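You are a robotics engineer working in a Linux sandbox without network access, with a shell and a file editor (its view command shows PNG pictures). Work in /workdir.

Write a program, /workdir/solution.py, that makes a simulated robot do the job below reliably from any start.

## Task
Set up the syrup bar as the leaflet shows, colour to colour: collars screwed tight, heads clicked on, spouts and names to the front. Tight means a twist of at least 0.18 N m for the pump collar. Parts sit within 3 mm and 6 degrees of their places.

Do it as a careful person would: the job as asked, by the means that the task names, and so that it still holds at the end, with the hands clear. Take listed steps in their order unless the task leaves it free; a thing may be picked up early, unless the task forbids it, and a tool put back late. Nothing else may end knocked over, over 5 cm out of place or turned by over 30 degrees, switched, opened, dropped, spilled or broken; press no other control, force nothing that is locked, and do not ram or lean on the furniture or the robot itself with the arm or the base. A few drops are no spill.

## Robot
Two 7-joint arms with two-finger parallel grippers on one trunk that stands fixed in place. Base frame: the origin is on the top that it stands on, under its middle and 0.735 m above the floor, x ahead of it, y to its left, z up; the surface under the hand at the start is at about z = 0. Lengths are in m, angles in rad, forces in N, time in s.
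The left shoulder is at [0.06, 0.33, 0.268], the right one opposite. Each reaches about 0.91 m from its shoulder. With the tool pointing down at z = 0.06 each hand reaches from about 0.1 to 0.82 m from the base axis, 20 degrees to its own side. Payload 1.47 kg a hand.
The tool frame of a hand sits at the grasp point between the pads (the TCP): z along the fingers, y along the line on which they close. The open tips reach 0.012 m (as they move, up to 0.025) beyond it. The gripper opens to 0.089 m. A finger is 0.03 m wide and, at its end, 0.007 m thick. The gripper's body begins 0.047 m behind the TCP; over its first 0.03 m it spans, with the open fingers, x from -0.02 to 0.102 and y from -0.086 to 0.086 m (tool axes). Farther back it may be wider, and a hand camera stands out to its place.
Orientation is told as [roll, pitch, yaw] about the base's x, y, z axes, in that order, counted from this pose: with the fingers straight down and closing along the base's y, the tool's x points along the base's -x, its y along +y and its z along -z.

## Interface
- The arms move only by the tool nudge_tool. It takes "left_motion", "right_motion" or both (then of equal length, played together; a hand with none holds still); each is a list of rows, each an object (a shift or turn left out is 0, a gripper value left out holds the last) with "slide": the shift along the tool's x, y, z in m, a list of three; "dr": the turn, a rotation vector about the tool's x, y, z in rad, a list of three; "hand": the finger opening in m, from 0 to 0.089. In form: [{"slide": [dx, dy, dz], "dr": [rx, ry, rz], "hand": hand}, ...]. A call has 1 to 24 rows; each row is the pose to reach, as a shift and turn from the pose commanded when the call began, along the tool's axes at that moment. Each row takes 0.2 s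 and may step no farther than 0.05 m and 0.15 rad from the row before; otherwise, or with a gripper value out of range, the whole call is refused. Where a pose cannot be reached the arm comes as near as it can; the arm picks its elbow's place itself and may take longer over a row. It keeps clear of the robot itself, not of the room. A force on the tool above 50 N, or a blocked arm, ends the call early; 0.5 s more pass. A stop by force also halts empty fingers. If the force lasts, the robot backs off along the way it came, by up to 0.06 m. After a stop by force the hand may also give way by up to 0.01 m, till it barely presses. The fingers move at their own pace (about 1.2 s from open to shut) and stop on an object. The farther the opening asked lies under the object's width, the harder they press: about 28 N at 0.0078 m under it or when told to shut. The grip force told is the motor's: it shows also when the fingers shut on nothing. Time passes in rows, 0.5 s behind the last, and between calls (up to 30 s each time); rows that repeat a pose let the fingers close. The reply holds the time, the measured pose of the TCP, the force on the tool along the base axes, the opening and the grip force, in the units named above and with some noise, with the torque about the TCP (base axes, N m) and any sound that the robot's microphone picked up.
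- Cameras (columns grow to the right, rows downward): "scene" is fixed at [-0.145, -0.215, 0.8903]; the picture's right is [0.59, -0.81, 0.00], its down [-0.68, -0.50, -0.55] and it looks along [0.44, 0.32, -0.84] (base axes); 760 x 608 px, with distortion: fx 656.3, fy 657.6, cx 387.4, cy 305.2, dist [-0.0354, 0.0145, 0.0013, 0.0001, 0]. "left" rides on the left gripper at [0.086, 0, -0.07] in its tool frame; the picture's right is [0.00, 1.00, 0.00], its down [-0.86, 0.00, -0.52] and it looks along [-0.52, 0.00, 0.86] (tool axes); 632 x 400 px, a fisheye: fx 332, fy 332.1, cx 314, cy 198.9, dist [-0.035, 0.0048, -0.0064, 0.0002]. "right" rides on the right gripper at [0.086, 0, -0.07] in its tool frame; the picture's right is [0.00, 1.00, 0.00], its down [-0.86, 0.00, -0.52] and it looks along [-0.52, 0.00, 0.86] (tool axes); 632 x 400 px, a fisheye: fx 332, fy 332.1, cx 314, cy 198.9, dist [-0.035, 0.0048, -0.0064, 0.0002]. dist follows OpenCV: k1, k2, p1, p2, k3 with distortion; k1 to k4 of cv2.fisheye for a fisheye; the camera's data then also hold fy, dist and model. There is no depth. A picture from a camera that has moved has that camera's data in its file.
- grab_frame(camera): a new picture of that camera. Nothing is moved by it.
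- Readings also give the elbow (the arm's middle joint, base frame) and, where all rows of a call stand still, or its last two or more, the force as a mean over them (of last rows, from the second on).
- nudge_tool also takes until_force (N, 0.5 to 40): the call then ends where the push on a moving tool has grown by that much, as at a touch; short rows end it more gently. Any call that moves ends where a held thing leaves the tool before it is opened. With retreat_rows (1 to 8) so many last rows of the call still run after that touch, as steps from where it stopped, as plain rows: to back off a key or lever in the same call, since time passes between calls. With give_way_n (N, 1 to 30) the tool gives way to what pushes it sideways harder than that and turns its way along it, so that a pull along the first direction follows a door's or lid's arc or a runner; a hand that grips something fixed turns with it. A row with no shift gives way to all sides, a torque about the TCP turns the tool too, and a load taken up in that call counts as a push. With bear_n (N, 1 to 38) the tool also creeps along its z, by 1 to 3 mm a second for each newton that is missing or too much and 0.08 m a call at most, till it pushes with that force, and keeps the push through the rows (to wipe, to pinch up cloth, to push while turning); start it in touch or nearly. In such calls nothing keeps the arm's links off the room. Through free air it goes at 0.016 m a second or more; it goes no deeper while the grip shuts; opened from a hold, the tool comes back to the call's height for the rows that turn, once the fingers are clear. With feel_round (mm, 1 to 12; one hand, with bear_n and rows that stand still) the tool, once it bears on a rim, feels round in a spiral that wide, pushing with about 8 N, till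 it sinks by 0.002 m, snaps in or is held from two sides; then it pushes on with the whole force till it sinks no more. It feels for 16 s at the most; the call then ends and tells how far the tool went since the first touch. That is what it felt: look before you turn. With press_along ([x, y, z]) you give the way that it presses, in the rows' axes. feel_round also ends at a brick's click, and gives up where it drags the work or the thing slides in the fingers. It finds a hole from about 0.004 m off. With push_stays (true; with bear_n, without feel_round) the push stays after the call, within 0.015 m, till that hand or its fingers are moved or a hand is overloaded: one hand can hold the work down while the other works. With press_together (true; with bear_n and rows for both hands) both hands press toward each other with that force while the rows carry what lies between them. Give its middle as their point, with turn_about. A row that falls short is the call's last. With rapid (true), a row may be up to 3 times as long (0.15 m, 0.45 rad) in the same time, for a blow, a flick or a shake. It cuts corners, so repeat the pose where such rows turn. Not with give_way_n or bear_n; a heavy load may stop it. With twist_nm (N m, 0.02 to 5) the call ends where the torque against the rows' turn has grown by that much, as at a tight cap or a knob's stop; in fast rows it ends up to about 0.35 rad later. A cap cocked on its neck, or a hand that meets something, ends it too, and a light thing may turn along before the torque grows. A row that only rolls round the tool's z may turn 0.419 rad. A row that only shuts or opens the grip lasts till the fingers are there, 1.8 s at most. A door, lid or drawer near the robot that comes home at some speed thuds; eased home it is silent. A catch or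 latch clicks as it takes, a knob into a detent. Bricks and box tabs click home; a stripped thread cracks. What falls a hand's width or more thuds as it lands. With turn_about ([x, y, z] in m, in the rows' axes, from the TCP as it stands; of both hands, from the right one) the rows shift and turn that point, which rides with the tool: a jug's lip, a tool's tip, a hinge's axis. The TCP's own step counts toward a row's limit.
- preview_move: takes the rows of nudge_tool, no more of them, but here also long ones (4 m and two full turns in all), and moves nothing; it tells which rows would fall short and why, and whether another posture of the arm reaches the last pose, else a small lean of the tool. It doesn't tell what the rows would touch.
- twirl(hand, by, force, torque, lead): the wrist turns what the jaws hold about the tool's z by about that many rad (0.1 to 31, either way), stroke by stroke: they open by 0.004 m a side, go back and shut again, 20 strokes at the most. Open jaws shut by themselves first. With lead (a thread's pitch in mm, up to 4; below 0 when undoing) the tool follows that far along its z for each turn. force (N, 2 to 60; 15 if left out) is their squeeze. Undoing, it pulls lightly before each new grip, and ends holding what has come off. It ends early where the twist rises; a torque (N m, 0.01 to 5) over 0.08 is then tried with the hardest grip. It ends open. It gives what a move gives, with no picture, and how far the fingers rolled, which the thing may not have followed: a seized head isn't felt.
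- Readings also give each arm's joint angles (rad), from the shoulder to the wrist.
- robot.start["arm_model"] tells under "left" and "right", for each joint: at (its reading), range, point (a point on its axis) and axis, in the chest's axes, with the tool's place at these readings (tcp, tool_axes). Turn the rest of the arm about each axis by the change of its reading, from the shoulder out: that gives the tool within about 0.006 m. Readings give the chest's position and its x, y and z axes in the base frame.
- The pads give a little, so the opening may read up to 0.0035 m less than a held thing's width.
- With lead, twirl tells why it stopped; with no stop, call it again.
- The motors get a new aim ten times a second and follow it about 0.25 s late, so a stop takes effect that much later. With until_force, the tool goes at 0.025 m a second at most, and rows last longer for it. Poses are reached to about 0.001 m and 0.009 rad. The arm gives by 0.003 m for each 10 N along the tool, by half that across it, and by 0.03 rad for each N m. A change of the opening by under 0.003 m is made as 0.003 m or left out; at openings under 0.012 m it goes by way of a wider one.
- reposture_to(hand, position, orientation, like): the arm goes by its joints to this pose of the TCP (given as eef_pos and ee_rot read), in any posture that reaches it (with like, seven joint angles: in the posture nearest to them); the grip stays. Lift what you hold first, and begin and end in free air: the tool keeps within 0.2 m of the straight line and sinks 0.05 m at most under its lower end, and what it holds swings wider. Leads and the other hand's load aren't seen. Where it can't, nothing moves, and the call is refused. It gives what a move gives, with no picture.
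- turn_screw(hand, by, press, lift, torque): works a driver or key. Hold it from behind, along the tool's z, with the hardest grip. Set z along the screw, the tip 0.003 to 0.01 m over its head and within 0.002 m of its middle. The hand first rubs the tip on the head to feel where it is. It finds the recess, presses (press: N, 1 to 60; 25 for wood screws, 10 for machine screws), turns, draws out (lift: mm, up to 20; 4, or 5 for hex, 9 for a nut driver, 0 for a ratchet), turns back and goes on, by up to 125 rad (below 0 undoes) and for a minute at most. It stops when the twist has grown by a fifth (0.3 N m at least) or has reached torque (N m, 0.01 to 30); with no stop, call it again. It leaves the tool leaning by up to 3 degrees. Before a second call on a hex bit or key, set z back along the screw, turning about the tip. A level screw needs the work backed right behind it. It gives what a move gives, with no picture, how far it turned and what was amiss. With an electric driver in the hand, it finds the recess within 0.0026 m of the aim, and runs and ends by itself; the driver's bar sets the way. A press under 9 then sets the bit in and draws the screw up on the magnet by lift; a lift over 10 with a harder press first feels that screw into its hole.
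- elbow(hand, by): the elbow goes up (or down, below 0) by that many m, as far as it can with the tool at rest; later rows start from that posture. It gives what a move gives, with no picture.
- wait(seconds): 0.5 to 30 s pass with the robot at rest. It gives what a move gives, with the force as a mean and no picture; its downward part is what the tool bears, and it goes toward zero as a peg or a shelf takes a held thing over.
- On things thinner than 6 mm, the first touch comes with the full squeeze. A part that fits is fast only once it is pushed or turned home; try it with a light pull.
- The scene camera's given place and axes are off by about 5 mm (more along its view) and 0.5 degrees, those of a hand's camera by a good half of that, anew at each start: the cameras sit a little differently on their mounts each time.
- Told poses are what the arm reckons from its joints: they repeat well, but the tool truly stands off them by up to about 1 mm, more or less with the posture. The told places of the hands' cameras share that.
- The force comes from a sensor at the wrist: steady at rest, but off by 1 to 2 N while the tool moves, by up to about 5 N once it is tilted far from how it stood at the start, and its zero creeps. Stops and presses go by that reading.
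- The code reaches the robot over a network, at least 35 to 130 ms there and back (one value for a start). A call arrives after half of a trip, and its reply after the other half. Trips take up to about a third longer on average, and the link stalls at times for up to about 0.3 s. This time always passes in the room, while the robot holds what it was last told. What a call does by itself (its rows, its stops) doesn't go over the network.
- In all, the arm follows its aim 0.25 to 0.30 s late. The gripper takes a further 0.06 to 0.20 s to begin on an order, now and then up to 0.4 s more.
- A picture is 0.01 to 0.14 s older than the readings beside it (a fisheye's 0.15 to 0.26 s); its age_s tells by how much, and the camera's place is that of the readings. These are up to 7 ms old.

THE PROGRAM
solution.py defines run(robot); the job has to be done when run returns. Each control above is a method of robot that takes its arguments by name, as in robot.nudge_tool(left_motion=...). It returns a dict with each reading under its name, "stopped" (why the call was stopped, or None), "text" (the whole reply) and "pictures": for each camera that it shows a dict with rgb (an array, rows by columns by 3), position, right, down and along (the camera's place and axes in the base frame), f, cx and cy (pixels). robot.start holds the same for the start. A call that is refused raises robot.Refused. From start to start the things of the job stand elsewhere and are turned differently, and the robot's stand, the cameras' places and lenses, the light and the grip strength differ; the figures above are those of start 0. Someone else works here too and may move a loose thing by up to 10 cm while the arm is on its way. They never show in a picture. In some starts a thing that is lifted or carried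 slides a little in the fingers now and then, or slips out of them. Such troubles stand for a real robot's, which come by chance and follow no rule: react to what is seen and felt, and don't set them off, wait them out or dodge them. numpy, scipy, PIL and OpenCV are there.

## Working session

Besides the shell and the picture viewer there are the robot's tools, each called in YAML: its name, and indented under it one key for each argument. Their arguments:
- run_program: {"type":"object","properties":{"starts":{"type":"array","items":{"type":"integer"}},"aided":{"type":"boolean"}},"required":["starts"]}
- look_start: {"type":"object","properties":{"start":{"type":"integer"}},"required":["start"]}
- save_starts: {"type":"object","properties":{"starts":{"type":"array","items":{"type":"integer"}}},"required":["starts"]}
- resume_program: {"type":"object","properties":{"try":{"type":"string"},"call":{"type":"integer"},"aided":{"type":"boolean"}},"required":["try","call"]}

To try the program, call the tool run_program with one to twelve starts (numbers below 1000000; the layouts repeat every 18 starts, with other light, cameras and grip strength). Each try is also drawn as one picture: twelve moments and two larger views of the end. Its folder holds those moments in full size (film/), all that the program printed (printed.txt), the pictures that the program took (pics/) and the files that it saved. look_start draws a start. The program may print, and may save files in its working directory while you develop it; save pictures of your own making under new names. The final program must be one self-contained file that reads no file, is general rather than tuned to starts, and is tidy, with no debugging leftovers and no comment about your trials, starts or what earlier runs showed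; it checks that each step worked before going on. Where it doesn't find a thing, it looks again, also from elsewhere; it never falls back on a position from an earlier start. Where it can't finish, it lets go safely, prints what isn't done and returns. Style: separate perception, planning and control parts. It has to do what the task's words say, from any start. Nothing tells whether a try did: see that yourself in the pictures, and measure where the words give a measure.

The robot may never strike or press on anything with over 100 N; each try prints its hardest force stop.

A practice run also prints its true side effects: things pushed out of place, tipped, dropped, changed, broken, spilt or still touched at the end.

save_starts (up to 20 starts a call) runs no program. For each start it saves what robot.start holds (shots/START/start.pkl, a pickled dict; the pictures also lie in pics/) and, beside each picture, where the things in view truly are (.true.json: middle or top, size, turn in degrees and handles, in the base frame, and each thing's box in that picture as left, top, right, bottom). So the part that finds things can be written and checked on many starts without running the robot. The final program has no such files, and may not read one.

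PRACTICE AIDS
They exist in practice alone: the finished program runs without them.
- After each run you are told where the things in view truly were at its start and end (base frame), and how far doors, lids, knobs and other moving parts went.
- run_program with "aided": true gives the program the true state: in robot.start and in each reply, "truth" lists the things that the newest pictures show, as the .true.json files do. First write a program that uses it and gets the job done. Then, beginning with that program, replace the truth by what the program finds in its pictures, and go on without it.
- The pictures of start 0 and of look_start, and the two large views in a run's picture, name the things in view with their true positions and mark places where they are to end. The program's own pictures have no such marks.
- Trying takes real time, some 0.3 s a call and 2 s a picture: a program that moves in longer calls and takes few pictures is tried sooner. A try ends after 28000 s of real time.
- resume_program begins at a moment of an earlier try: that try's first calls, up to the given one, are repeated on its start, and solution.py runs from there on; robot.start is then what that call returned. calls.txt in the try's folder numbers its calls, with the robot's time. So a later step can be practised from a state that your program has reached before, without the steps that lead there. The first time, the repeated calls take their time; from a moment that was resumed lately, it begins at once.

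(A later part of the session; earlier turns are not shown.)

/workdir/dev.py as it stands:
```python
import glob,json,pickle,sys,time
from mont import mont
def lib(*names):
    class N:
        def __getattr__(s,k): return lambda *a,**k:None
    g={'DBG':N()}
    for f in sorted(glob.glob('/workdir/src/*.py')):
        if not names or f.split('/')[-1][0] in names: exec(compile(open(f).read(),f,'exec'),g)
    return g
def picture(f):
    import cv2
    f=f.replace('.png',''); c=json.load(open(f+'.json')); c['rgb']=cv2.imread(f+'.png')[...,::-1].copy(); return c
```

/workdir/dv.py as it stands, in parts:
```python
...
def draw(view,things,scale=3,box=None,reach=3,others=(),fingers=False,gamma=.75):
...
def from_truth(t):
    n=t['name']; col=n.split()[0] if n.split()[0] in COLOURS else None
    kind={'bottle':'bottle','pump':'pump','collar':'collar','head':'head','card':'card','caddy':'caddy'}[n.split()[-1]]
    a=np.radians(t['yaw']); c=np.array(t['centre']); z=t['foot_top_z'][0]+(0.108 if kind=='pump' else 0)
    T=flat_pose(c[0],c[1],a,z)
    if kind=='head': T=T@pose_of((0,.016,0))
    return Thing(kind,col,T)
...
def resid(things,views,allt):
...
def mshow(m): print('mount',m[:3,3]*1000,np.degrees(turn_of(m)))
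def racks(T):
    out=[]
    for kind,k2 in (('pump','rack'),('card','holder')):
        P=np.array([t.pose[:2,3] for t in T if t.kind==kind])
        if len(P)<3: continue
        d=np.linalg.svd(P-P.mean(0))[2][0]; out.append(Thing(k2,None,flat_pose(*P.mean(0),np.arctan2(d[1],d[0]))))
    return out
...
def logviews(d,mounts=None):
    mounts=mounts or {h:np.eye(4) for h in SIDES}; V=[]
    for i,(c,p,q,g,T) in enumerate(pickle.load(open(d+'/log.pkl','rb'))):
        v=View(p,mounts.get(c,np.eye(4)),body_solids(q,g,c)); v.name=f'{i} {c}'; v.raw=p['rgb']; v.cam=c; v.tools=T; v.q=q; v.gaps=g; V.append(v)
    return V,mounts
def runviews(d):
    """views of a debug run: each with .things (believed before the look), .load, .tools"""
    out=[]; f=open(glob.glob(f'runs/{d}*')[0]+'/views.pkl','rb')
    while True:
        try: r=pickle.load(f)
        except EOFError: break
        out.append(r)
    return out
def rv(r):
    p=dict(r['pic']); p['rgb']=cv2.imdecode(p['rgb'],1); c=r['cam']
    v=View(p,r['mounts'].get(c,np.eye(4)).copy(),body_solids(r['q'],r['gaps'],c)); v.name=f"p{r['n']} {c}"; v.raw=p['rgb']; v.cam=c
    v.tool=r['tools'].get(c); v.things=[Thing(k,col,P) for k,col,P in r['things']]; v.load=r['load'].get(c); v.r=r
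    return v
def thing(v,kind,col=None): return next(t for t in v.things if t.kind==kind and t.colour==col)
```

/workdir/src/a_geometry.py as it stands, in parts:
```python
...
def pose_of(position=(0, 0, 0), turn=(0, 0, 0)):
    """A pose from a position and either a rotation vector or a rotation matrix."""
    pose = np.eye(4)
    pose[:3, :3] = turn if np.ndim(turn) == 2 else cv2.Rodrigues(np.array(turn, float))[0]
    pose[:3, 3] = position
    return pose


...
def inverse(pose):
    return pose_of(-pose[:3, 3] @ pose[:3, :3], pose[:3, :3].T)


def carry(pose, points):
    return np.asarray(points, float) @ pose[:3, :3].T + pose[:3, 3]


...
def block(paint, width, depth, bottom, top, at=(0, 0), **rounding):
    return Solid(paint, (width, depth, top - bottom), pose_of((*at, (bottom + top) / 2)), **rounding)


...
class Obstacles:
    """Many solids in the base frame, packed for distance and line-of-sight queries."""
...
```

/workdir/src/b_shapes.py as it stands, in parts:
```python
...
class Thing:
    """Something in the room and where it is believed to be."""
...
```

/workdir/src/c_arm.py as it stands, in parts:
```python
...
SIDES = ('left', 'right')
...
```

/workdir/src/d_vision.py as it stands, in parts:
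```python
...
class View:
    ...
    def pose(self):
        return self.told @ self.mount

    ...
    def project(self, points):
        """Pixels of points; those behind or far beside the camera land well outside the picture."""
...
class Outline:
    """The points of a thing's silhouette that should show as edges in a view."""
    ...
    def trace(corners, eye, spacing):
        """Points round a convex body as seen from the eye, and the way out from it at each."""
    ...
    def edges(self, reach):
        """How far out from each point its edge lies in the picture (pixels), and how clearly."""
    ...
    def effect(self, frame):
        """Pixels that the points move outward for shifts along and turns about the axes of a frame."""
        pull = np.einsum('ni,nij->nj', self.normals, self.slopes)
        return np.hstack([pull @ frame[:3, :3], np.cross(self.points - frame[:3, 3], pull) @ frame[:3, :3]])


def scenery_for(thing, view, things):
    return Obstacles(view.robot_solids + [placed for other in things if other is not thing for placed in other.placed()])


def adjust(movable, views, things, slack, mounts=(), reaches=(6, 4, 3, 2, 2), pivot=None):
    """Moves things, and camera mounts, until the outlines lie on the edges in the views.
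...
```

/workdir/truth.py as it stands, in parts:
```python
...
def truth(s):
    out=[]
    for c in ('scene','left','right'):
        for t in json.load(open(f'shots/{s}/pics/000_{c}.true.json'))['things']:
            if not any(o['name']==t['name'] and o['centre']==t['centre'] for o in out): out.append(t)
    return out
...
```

```bash
cd /workdir; cat > lg <<'EOF'
#!/bin/bash
# lg RUN [from] [to] : condensed log
sed -n "${2:-1},${3:-9999}p" /workdir/runs/$1*/log.txt | sed 's/ q \[.*//; s/  */ /g; s/<run_path>.Trouble: //' | cut -c1-170
EOF
chmod +x lg; grep -n TROUBLE runs/016*/log.txt; ./lg 016 28 62
```

```text
87:  522 p83  TROUBLE <run_path>.Trouble: the green bottle does not go in
141:  658 p105 TROUBLE <run_path>.Trouble: the green bottle does not go in
209:  969 p158 TROUBLE <run_path>.Trouble: not where it was: red pump
212: 1040 p171 TROUBLE <run_path>.Trouble: not where it was: red pump
 366 p58 fit red bottle 0.62/0.79 [363.9 163.4 13.6] -86.4 0.0 err [-1.1 0.4 -0.4] true -179.0 0
 366 p58 verify [ 0.8 -0.5 -1.4] 1.8 red bottle l [364.7 161.5 137.5] F [-0.4 0.1 -0.2] gap 0.076
 428 p70 fit green bottle 0.68/1.00 [205.3 201.9 -0.8] 20.8 0.0 err [ 0.3 0.9 -0.8] true -159.0 0
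 436 p71 fit green bottle 0.57/1.00 [205.8 201.1 -1.2] 21.2 0.0 err [ 0.8 0.1 -1.2] true -159.0 0
 442 p72 fit green bottle 0.42/0.93 [206. 200.6 -1.6] 21.2 0.0 err [ 1. -0.4 -1.6] true -159.0 0
 444 p72 took green bottle r [205.3 201.5 94.1] F [ 0.3 -0.4 0.1] gap 0.0495
 454 p73 held green bottle 0.35/0.89 [366.5 85.5 232.2] 0.6 0.1 err [ 0.6 -1.6 -1.8] true -178.0 0 inh [ 0.3 -0.6 33. ]
 454 p73 held green bottle 0.39/0.90 [366.4 85. 231.9] -0.0 0.3 err [ 0.5 -1.7 -2.1] true -178.0 0 inh [ 0.3 -0.6 33. ]
 454 p73 fit caddy 0.67/0.46 [347.2 164. 1.1] -88.2 0.0 err [0.2 1. 1.1] true -88.0 0
 464 p74 held green bottle 0.40/0.94 [367. 83.3 49.1] 1.1 0.2 err [ 0.2 -0.8 -1.9] true -177.0 0 inh [-0.4 -0.2 32.9]
 464 p74 held green bottle 0.39/0.93 [367. 83.8 49.1] 0.4 0.6 err [ 0.2 -0.8 -1.9] true -177.0 0 inh [-0.4 -0.2 32.9]
 464 p74 fit caddy 0.76/0.31 [347.6 163.8 0.8] -88.3 0.0 err [0.6 0.8 0.8] true -88.0 0
 466 p74 over green bottle r [367.3 85.5 140.8] F [ 0.4 -0.1 -1.1] gap 0.0495
 468 p74 down 20.1 True green bottle r [368. 85.4 130.7] F [ 0.4 -0.4 -1.1] gap 0.0495
 470 p75 held green bottle 0.32/0.92 [367.2 84.7 48.3] 0.8 0.6 err [ 0.3 -0.9 -1.7] true -177.0 1 inh [-0.3 -0.3 33.1]
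 470 p75 held green bottle 0.32/0.92 [367.2 84. 48. ] -0.7 0.1 err [ 0.3 -1.1 -2. ] true -177.0 1 inh [-0.3 -0.3 33.1]
 470 p75 fit caddy 0.77/0.31 [347.7 163.8 0.4] -88.3 0.0 err [0.7 0.8 0.4] true -88.0 0
 472 p75 over green bottle r [367.2 85.6 140.2] F [ 0.3 -0.3 -1.2] gap 0.0495
 474 p75 down 20.5 True green bottle r [367.6 85.1 130.7] F [ 0.5 -0.8 -0.6] gap 0.0495
 476 p76 held green bottle 0.35/0.93 [367.5 84.8 47.6] 1.4 0.1 err [ 0.5 -1.2 -2.4] true -176.0 0 inh [ 0.1 -0.5 32.5]
 476 p76 held green bottle 0.35/0.94 [367.4 85.8 47.5] 0.7 0.7 err [ 0.5 -1. -2.5] true -176.0 0 inh [ 0.1 -0.5 32.5]
 476 p76 fit caddy 0.77/0.30 [347.6 163.8 0.3] -88.3 0.0 err [0.6 0.8 0.3] true -88.0 0
 478 p76 over green bottle r [367.3 84.6 140.6] F [ 0.3 -0.2 -1. ] gap 0.0495
 480 p76 down 20.2 True green bottle r [367.4 84.5 130.4] F [ 0.5 -0.2 -1.2] gap 0.0495
 482 p77 held green bottle 0.35/0.93 [367.5 83.9 48.1] 1.6 0.1 err [ 0.6 -0.9 -1.9] true -176.0 0 inh [-0.2 -0.5 33. ]
 482 p77 held green bottle 0.35/0.93 [367.5 84.2 48. ] 1.5 0.1 err [ 0.6 -0.9 -2. ] true -176.0 0 inh [-0.2 -0.5 33. ]
 482 p77 fit caddy 0.77/0.30 [347.8 163.7 0.3] -88.3 0.0 err [0.8 0.7 0.3] true -88.0 0
 484 p77 over green bottle r [366.5 86.1 140.1] F [ 0.4 -0.3 -1. ] gap 0.0495
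 486 p77 down 20.5 True green bottle r [367.8 85.2 130.7] F [ 0.6 -0.1 -1.1] gap 0.0495
 488 p78 held green bottle 0.33/0.90 [367.3 86.3 48.1] 1.7 0.1 err [ 0.4 -0.6 -1.9] true -176.0 0 inh [-0.5 -0.3 33. ]
 488 p78 held green bottle 0.34/0.91 [367.4 86.1 47.9] 1.9 0.2 err [ 0.4 -0.7 -2.1] true -176.0 0 inh [-0.5 -0.3 33. ]
 488 p78 fit caddy 0.79/0.30 [347.8 163.8 0.3] -88.3 0.0 err [0.8 0.8 0.3] true -88.0 0
 490 p78 over green bottle r [368.6 84.6 139.9] F [ 0.7 -0.1 -1.1] gap 0.0495
 492 p78 down 21.9 True green bottle r [367.9 85.2 132.1] F [ 0.5 -0.2 -0.8] gap 0.0495
 494 p79 held green bottle 0.36/0.93 [368.7 84.8 48.2] 1.4 0.1 err [-0.2 -1.2 -1.8] true -176.0 0 inh [ 0. 0.3 33.1]
```

```bash
cd /workdir; cat > x.py <<'EOF'
from dv import *
R=runviews('016')
T=[from_truth(t) for t in {str(t['centre']):t for r in R[3:14] for t in r['truth']}.values()]
print(len(T)); 
for t in T: t.p0=t.pose.copy()
M={h:np.eye(4) for h in SIDES}; V=[]
for r in R[3:14]:
    v=rv(r); v.mount=M[v.cam]; V.append(v)
allt=T+racks(T)
adjust(T,V,allt,(.0003,.0003,.0001,0,0,.005),list(M.values()),reaches=(8,6,4,3,2,2))
for h in SIDES: mshow(M[h]); mshow(R[20]['mounts'][h])
resid(T,V,allt)
ims=[]
for v in (V[2],V[8]):
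    im=draw(v,[],scale=5,fingers=False,gamma=.55)[::-1,::-1].copy()
    for sg in (-1,1):
        s=block('black',.03,.007,-.02,.012,(0,sg*(.0888/2+.0035)))
        P,_=Outline.trace(carry(v.tool,s.corners),v.pose[:3,3],.01)
        for p in v.project(P): cv2.circle(im,tuple((((p+.5)*5-.5)*8).astype(int)),10,(0,255,0),-1,cv2.LINE_AA,3)
    im=im[::-1,::-1]; ims.append(np.hstack([im[250:850,550:1150],im[250:850,2000:2600]]))
cv2.imwrite('v/a.png',np.vstack(ims))
EOF
python3 x.py
```

```text
16
mount [ 2.97  4.1  -3.43] [-0.14  0.19 -0.04]
mount [ 3.1   4.26 -3.21] [-0.12  0.16 -0.14]
mount [ 2.31 -0.47 -1.64] [-0.06  0.07 -0.03]
mount [ 3.12 -0.41 -1.88] [-0.05 -0.02 -0.07]
  caddy          n  3813 clear 0.65 mean -0.27 rms 0.69 [0.3  0.75 0.06] -0.2
  yellow bottle  n   461 clear 0.74 mean -0.15 rms 0.58 [0.05 0.16 0.01] 0.0
  yellow pump    n   226 clear 0.54 mean -0.16 rms 0.58 [-0.17 -0.01 -0.01] 0.0
  yellow card    n   155 clear 0.78 mean +0.09 rms 0.63 [0.07 0.14 0.01] 0.0
  red bottle     n   414 clear 0.84 mean -0.54 rms 0.79 [-0.15  0.43 -0.  ] -0.0
  red pump       n   112 clear 0.78 mean -0.15 rms 0.45 [ 0.17 -0.15  0.01] 0.0
  red card       n   149 clear 0.66 mean -0.14 rms 0.70 [0.17 0.09 0.  ] -0.0
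  green bottle   n   560 clear 0.67 mean -0.49 rms 0.85 [-0.16  0.49 -0.  ] 0.0
  green pump     n   205 clear 0.71 mean -0.11 rms 0.48 [0.01 0.21 0.  ] 0.0
  green card     n   161 clear 0.71 mean +0.12 rms 0.70 [0.23 0.1  0.01] 0.0
  collar         n   216 clear 0.55 mean -0.25 rms 0.42 [ 0.21  0.31 -0.02] -0.0
  yellow head    n   319 clear 0.79 mean -0.25 rms 0.66 [ 0.24  0.17 -0.  ] -0.1
  collar         n   228 clear 0.58 mean -0.21 rms 0.48 [ 0.46  0.25 -0.03] 0.0
  red head       n   350 clear 0.85 mean -0.06 rms 0.59 [ 0.44  0.28 -0.  ] -0.1
  collar         n   228 clear 0.52 mean -0.30 rms 0.56 [ 0.39  0.33 -0.02] -0.0
  green head     n   361 clear 0.84 mean -0.08 rms 0.65 [ 0.46  0.08 -0.  ] -0.1
```

View /workdir/v/a.png

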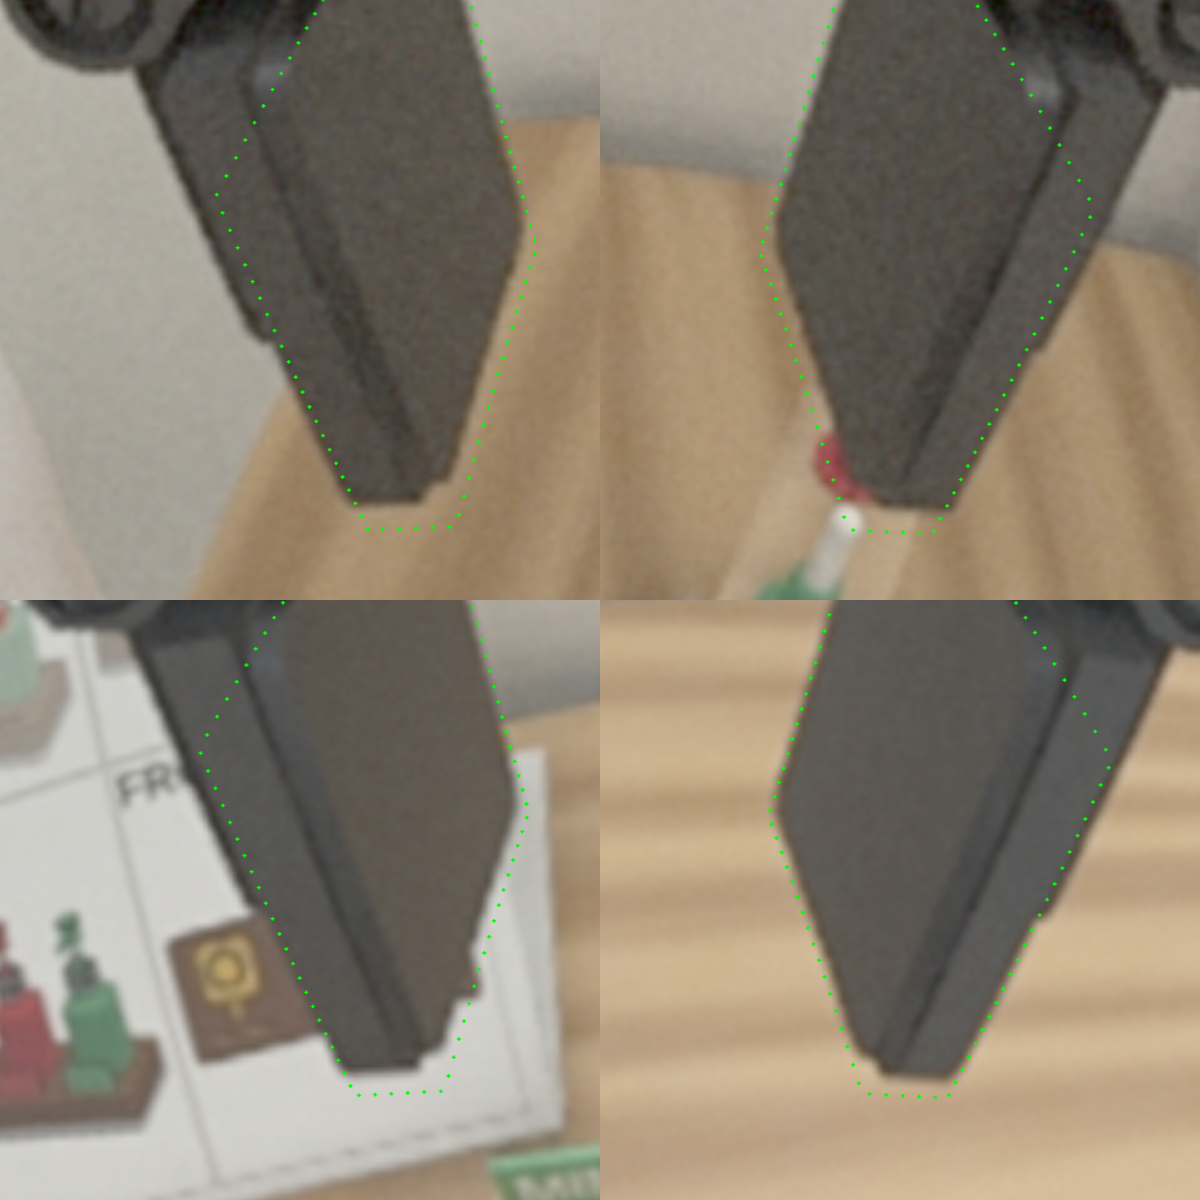

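```bash
cd /workdir; cat > x.py <<'EOF'
from dv import *
R=runviews('016')
M={'left':pose_of((.00297,.0041,-.00343),np.radians([-.14,.19,-.04])),'right':pose_of((.0023,-.00047,-.00164),np.radians([-.06,.07,-.03]))}
ims=[]
for n,col in ((16,'yellow'),(72,'green'),(74,'green')):
    v=rv(R[n]); v.mount=M[v.cam]; t=from_truth(next(t for t in R[n]['truth'] if t['name']==col+' syrup bottle'))
    adjust([t],[v],[],(.001,.001,.0001,0,0,.01))
    ims.append(draw(v,[t],scale=3,box=620,gamma=.6))
cv2.imwrite('v/a.png',np.hstack(ims))
EOF
python3 x.py
```

```text
(no output)
```

View /workdir/v/a.png

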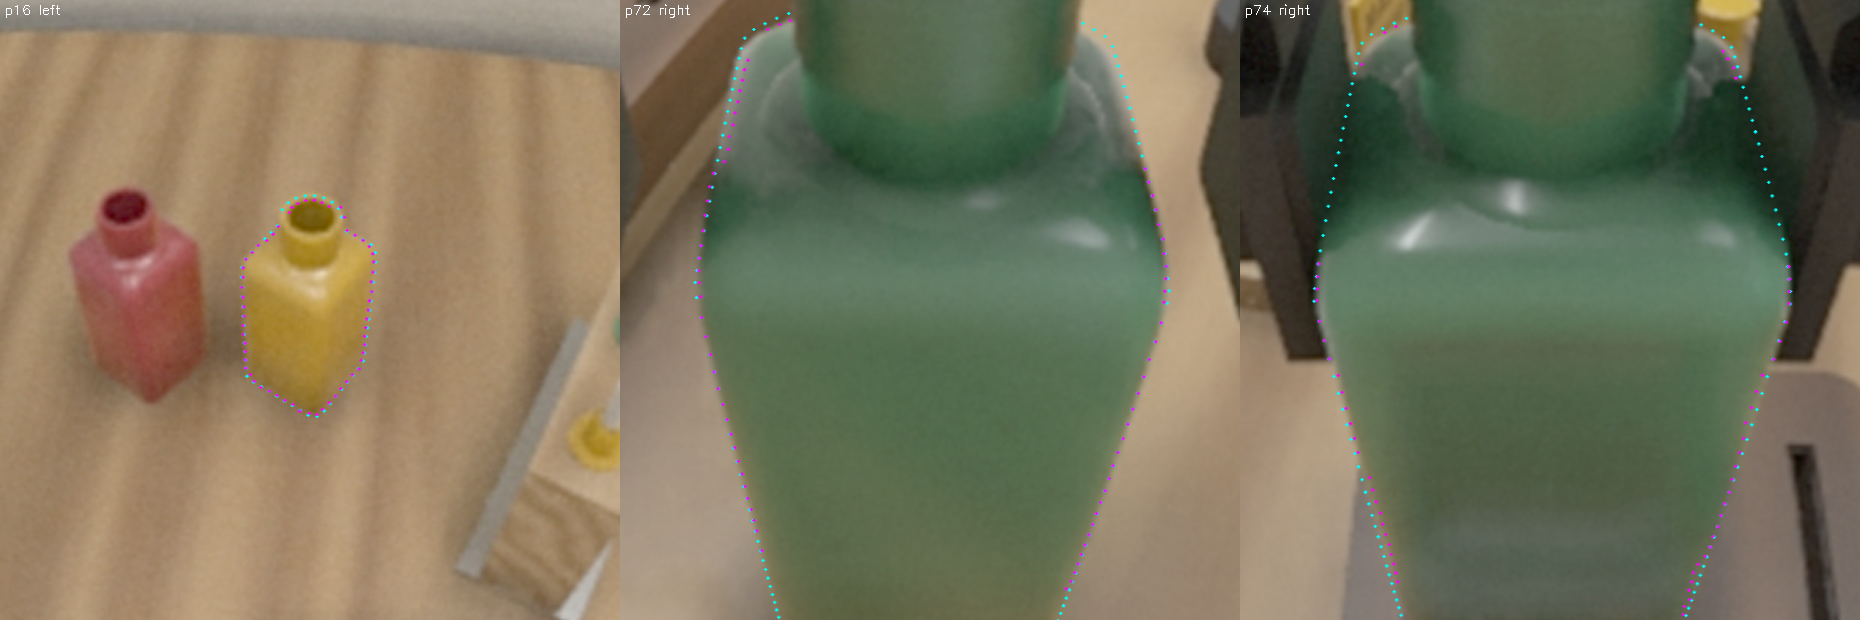

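```bash
cd /workdir; cat e14.py | head -30; cat truth.py | head -20; ls runs
```

```text
from dv import *
from truth import truth
for d in sys.argv[1:]:
    s=int(d.split('start')[1]); V,M=logviews('runs/'+d); V=V[:11]; TT=[from_truth(t) for t in truth(s%18)]
    S=Scene(); t0=time.time(); S.find_room(startviews(s)); t1=time.time(); S.find_room(V); t2=time.time(); S.survey(V,list(M.values())); t3=time.time()
    def rep():
        out=''
        for t in S.loose:
            if t.pose is None: out+=f' {t.kind[:3]}:NONE{getattr(t,"score",(0,))[0]:.2f}'; continue
            o=min((o for o in TT if o.kind==t.kind and (t.kind=='collar' or o.colour==t.colour)),key=lambda o:apart(o.pose,t.pose))
            per={'bottle':np.pi/2,'card':np.pi,'pump':1e-3,'collar':1e-3}.get(t.kind,2*np.pi)
            out+=f' {t.kind[:3]}:{support(t,V,S.things)[0]:.2f}/{apart(o.pose,t.pose)*1000:.1f}/{abs(np.degrees(wrap(yaw_of(t.pose)-yaw_of(o.pose),per))):.0f}'
        print(out)
    rep()
    print(d,'times',np.diff([t0,t1,t2,t3]).round(1),'walls',[None if w.pose is None else w.pose[:2,3].round(2) for w in S.walls.values()],[(m[:3,3]*1000).round(1) for m in M.values()],flush=True)
import json,glob
def truth(s):
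    out=[]
    for c in ('scene','left','right'):
        for t in json.load(open(f'shots/{s}/pics/000_{c}.true.json'))['things']:
            if not any(o['name']==t['name'] and o['centre']==t['centre'] for o in out): out.append(t)
    return out
if __name__=='__main__':
    import pickle
    for s in range(18):
        T=truth(s); d=pickle.load(open(f'shots/{s}/start.pkl','rb'))
        print(s,'L',d['left_eef_pos'],'R',d['right_eef_pos'],'sh',d['arm_model']['left']['point'][0],d['chest position'],len(T))
        print('   ','; '.join('%s %.0f,%.0f,%d'%(t['name'].replace('syrup ','').replace('pump head','head').replace('name ','').replace('pump collar','col').replace('yellow ','Y').replace('green ','G').replace('red ','R'),t['centre'][0]*1000,t['centre'][1]*1000,t['yaw']) for t in sorted(T,key=lambda t:t['name'].split()[-1])))
002_start0
003_start3
004_start3
005_start3
006_start1
007_start16
008_start16
009_start16
010_start16
011_start16
012_start0
013_start2
014_start10
014_start13
014_start4
014_start7
015_start16
016_start16
```

```bash
cd /workdir; cat > cal.py <<'EOF'
from dv import *
from truth import truth
from scipy.optimize import least_squares
SETS=[]
for d in ('012_start0','014_start4','014_start7','014_start10','014_start13','016'):
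    M={h:np.eye(4) for h in SIDES}
    if d=='016':
        V=[rv(r) for r in runviews(d)[3:14]]; s=16
        for v in V: v.mount=M[v.cam]; v.gap=v.r['gaps'][v.cam]
    else:
        s=int(d.split('start')[1]); V,M=logviews('runs/'+d); V=V[:11]
        for v in V: v.tool=v.tools[v.cam]; v.gap=v.gaps[v.cam]
    T=[from_truth(t) for t in truth(s)]
    adjust(T,V,T+racks(T),(.0003,.0003,.0001,0,0,.005),list(M.values()),reaches=(8,6,4,3,2,2))
    for v in V: v.maps={}; 
    SETS.append((V,M,T))
    print(d,[(m[:3,3]*1000).round(1) for m in M.values()],V[0].gap)
def fingers(p,gap,sg):
    a,b,tp,tq,y0,t1,t2=p; t=Thing('card'); t.solids=[block('shade',2*a,t1-y0,-.012,tp,(0,sg*(gap/2+(t1+y0)/2))),block('shade',2*b,t2-t1,-.004,tq,(0,sg*(gap/2+(t1+t2)/2)))]; return t
p=np.array([.0135,.014,.011,.0115,0,.002,.007]); none=Obstacles([])
for it,reach in enumerate((5,3,2,2)):
    A=[];b=[];W=[]
    for V,M,T in SETS:
        for v in V:
            for sg in (-1,1):
                t=fingers(p,v.gap,sg); o=Outline(t,v.tool,v,none); d,w=o.edges(reach); L=carry(inverse(v.tool),o.points); y=sg*L[:,1]-v.gap/2
                e=o.effect(v.tool)[:,:3]; plate=(y>p[5]+1e-5)|(np.abs(L[:,0])>p[0]+1e-5)|(L[:,2]>p[2]+1e-5); J=np.zeros((len(d),7)); near=lambda u,x:np.abs(u-x)<1e-5
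                J[:,0]=~plate*near(np.abs(L[:,0]),p[0])*np.sign(L[:,0])*e[:,0]; J[:,1]=plate*near(np.abs(L[:,0]),p[1])*np.sign(L[:,0])*e[:,0]
                J[:,2]=~plate*near(L[:,2],p[2])*e[:,2]; J[:,3]=plate*near(L[:,2],p[3])*e[:,2]
                for k in (4,5,6): J[:,k]=near(y,p[k])*sg*e[:,1]
                A.append(J);b.append(d);W.append(w*(L[:,2]>-.003))
    A=np.vstack(A);b=np.concatenate(b);W=np.concatenate(W)/(1+(b/reach)**2)
    # x half widths and tips are not separable: hold tips softly
    H=(A.T*W)@A+np.diag([1e5,1e5,1e5,1e5,1e5,1e7,1e5])*100; dp=np.linalg.solve(H,(A.T*W)@b); p=p+dp
    print(p*1000,np.sqrt(np.average((b-A@dp)**2,weights=W)))
for V,M,T in SETS:
    for h in SIDES:
        A=[];b=[];W=[]
        for v in V:
            if v.cam==h:
                for sg in (-1,1):
                    o=Outline(fingers(p,v.gap,sg),v.tool,v,none); d,w=o.edges(3); A.append(o.effect(v.tool)[:,:3]); b.append(d); W.append(w)
        A=np.vstack(A);b=np.concatenate(b);W=np.concatenate(W)/(1+b**2); x=np.linalg.solve((A.T*W)@A,(A.T*W)@b); print(x*1000,round(np.sqrt(np.average((b-A@x)**2,weights=W)),2),end=' ')
    print()
EOF
python3 cal.py
```

```text
012_start0 [array([ 0.5,  1. , -2.6]), array([-1.6,  1.5, -1.2])] 0.0888
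014_start4 [array([-0.9,  0.8, -4.3]), array([ 1.9, -0.7, -4. ])] 0.0889
014_start7 [array([-1.4,  4.1, -1.7]), array([0.6, 0.4, 4.5])] 0.0887
014_start10 [array([-1.2,  5.5,  0.4]), array([-1.4,  1.3,  2.9])] 0.0888
014_start13 [array([-2.3,  1. , -3.8]), array([0.1, 1.5, 1.2])] 0.0888
016 [array([ 3. ,  4.1, -3.4]), array([ 2.3, -0.5, -1.6])] 0.0887
[13.74 14.25  9.97 10.98 -0.08  1.97  7.92] 1.440742700852448
[13.78 14.29  9.77 10.93 -0.14  1.94  8.08] 1.2111287164891134
[13.8  14.4   9.7  10.82 -0.16  1.92  8.01] 1.0128613456815327
[13.81 14.49  9.64 10.74 -0.17  1.91  7.95] 1.008112349552206
[0.28 0.39 0.12] 0.51 [-0.15  0.55  0.  ] 0.7 
[0.15 0.49 0.14] 0.64 [0.3  0.77 0.09] 1.02 
[-0.09  0.25 -0.51] 0.63 [ 0.23  0.35 -0.67] 0.76 
[-0.13  0.17  0.1 ] 0.48 [-0.13  0.4  -0.17] 0.56 
[ 0.18  0.45 -0.11] 0.63 [0.1  0.32 0.3 ] 0.62 
[ 0.2  -0.02 -0.33] 0.5 [-0.18 -0.01  0.39] 0.48 
```

```bash
cd /workdir; sed -n '1,/print(d,/p' cal.py > x.py; cat >> x.py <<'EOF'
for g in (1,1.5,2.2):
    out={}
    for V,M,T in SETS:
        allt=T+racks(T); o2={}
        for v in V:
            v.rgb=255*(cv2.GaussianBlur((v.raw.astype(np.float32)/255)**g,(0,0),.7))
            for t in T:
                o=Outline(t,t.pose,v,scenery_for(t,v,allt))
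                if len(o.points)>8: d,w=o.edges(2); out.setdefault(str(t),[]).append(np.c_[d,w])
    print(g,end=' ')
    for k,R in out.items():
        R=np.vstack(R); m=np.average(R[:,0],weights=R[:,1]); print(k.replace('yellow ','Y').replace('red ','R').replace('green ','G')[:4],'%+.2f/%.2f'%(m,np.sqrt(np.average((R[:,0]-m)**2,weights=R[:,1]))),end=' ')
    print()
EOF
python3 x.py | tail -3
```

```text
1 cadd -0.22/0.65 Ybot -0.24/0.63 Ycar +0.20/0.64 Rbot -0.54/0.61 Rpum -0.14/0.39 Rcar -0.07/0.62 Gbot -0.42/0.68 Gpum -0.09/0.46 Gcar +0.08/0.68 coll -0.14/0.37 Yhea -0.18/0.61 Rhea +0.00/0.61 Ghea -0.12/0.66 Ypum -0.17/0.59 
1.5 cadd -0.11/0.65 Ybot -0.12/0.62 Ycar +0.24/0.62 Rbot -0.44/0.63 Rpum -0.14/0.43 Rcar +0.02/0.62 Gbot -0.39/0.67 Gpum -0.06/0.50 Gcar +0.14/0.67 coll -0.05/0.36 Yhea -0.15/0.64 Rhea -0.02/0.64 Ghea -0.06/0.67 Ypum -0.19/0.62 
2.2 cadd +0.01/0.66 Ybot -0.10/0.64 Ycar +0.23/0.62 Rbot -0.32/0.66 Rpum -0.14/0.49 Rcar +0.14/0.67 Gbot -0.32/0.67 Gpum +0.00/0.58 Gcar +0.20/0.66 coll +0.08/0.35 Yhea -0.16/0.67 Rhea -0.07/0.73 Ghea +0.03/0.70 Ypum -0.26/0.69 
```

```bash
cd /workdir; ./lg 016 186 212; cat > x.py <<'EOF'
from dv import *
R=runviews('016'); ims=[]
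for n in (158,171):
    v=rv(R[n]); t=thing(v,'pump','red'); ims.append(draw(v,[x for x in v.things if x.kind=='pump' and x.pose is not None],scale=1.5,others=[x for x in v.things if x.kind!='pump'],fingers=True))
cv2.imwrite('v/a.png',np.hstack(ims))
EOF
python3 x.py
```

```text
 781 p126 held green bottle 0.30/0.93 [366.6 87. 48. ] 2.9 0.7 err [ 0.4 -1.7 -2. ] true -175.0 0 inh [ 0.3 -0.2 33.2]
 781 p126 fit caddy 0.78/0.30 [347.6 164. 0.5] -88.3 0.0 err [0.6 1. 0.5] true -88.0 0
 782 p126 over green bottle r [365.6 83.8 140.2] F [ 0.9 -0.2 0. ] gap 0.0495
 788 p126 down -2.2 True green bottle r [366.7 84.1 108.1] F [ 1.7 -0.7 1.8] gap 0.0495
 791 p127 fit green bottle 0.72/0.80 [367.9 82.5 12.9] 5.6 0.0 err [ 0.9 -1.5 -1.1] true -176.0 0
 791 p127 verify [ 2.1 0.3 -1.6] 3.9 green bottle r [366. 84.2 137.9] F [1. 0. 1.6] gap 0.076
 856 p139 fit green pump 0.75/1.00 [460.3 402.8 120.1] -1.4 0.0 err [0.3 0.8 0.1] true -120.0 0
 865 p140 fit green pump 0.52/1.00 [460.1 402.3 120.1] -1.2 0.0 err [0.1 0.3 0.1] true -120.0 0
 870 p141 fit green pump 0.36/1.00 [460. 402.4 120.2] -1.4 0.0 err [0. 0.4 0.2] true -120.0 0
 872 p141 took green pump l [461.2 402.7 150.8] F [-0.4 -0.1 0. ] gap 0.0147
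 882 p142 held green pump 0.62/0.62 [368.4 82.6 324.9] -28.3 0.2 err [-0.5 0.5 -0.1] true -147.0 0 inh [-0.6 0.2 62.5]
 882 p142 held green pump 0.63/0.62 [368.5 82.5 325.3] -28.1 0.3 err [-0.4 0.4 0.3] true -147.0 0 inh [-0.6 0.2 62.5]
 882 p142 fit green bottle 0.78/0.61 [366.8 85. 12.9] 4.4 0.0 err [-0.2 1. -1.1] true -176.0 0
 887 p143 held green pump 0.59/0.62 [366.4 85.3 250.6] -28.2 0.3 err [-0.7 0.5 0.6] true -147.0 0 inh [-0.4 0.1 63.2]
 887 p143 held green pump 0.57/0.62 [366.3 85.3 250.6] -26.9 0.1 err [-0.7 0.4 0.6] true -147.0 0 inh [-0.4 0.1 63.2]
 887 p143 fit green bottle 0.58/0.59 [366.6 84.9 12.9] 4.4 0.0 err [-0.4 0.9 -1.1] true -176.0 0
 888 p143 over green pump l [367.4 84.9 277.4] F [-0.4 -0.1 0. ] gap 0.0147
 898 p143 down 1.4 True green pump l [367.5 84.2 166.9] F [-0.5 -0.1 0.4] gap 0.0147
 901 p144 fit green pump 0.58/0.38 [365.6 85.6 134.8] -28.4 0.0 err [-1.4 0.6 -1.2] true -147.0 0
 901 p144 verify [-0.7 -1. -0.1] -30.1 green pump l [367.1 84.6 196.3] F [-0.5 -0.2 0. ] gap 0.0348
 954 p156 fit red pump 0.77/1.00 [491.6 456.3 120.2] 1.8 0.0 err [0.6 0.3 0.2] true -120.0 0
 963 p157 fit red pump 0.51/1.00 [491.3 455.7 120.1] 1.9 0.0 err [ 0.3 -0.3 0.1] true -120.0 0
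 969 p158 fit red pump 0.32/1.00 [491.3 455.6 120.2] 1.9 0.0 err [ 0.3 -0.4 0.2] true -120.0 0
 969 p158 TROUBLE not where it was: red pump
 1032 p170 fit red pump 0.71/1.00 [491.4 456.2 120. ] 0.1 0.0 err [ 0.4 0.2 -0. ] true -120.0 0
 1040 p171 fit red pump 0.30/1.00 [491.4 456. 120. ] 0.2 0.0 err [ 0.4 -0. -0. ] true -120.0 0
 1040 p171 TROUBLE not where it was: red pump
```

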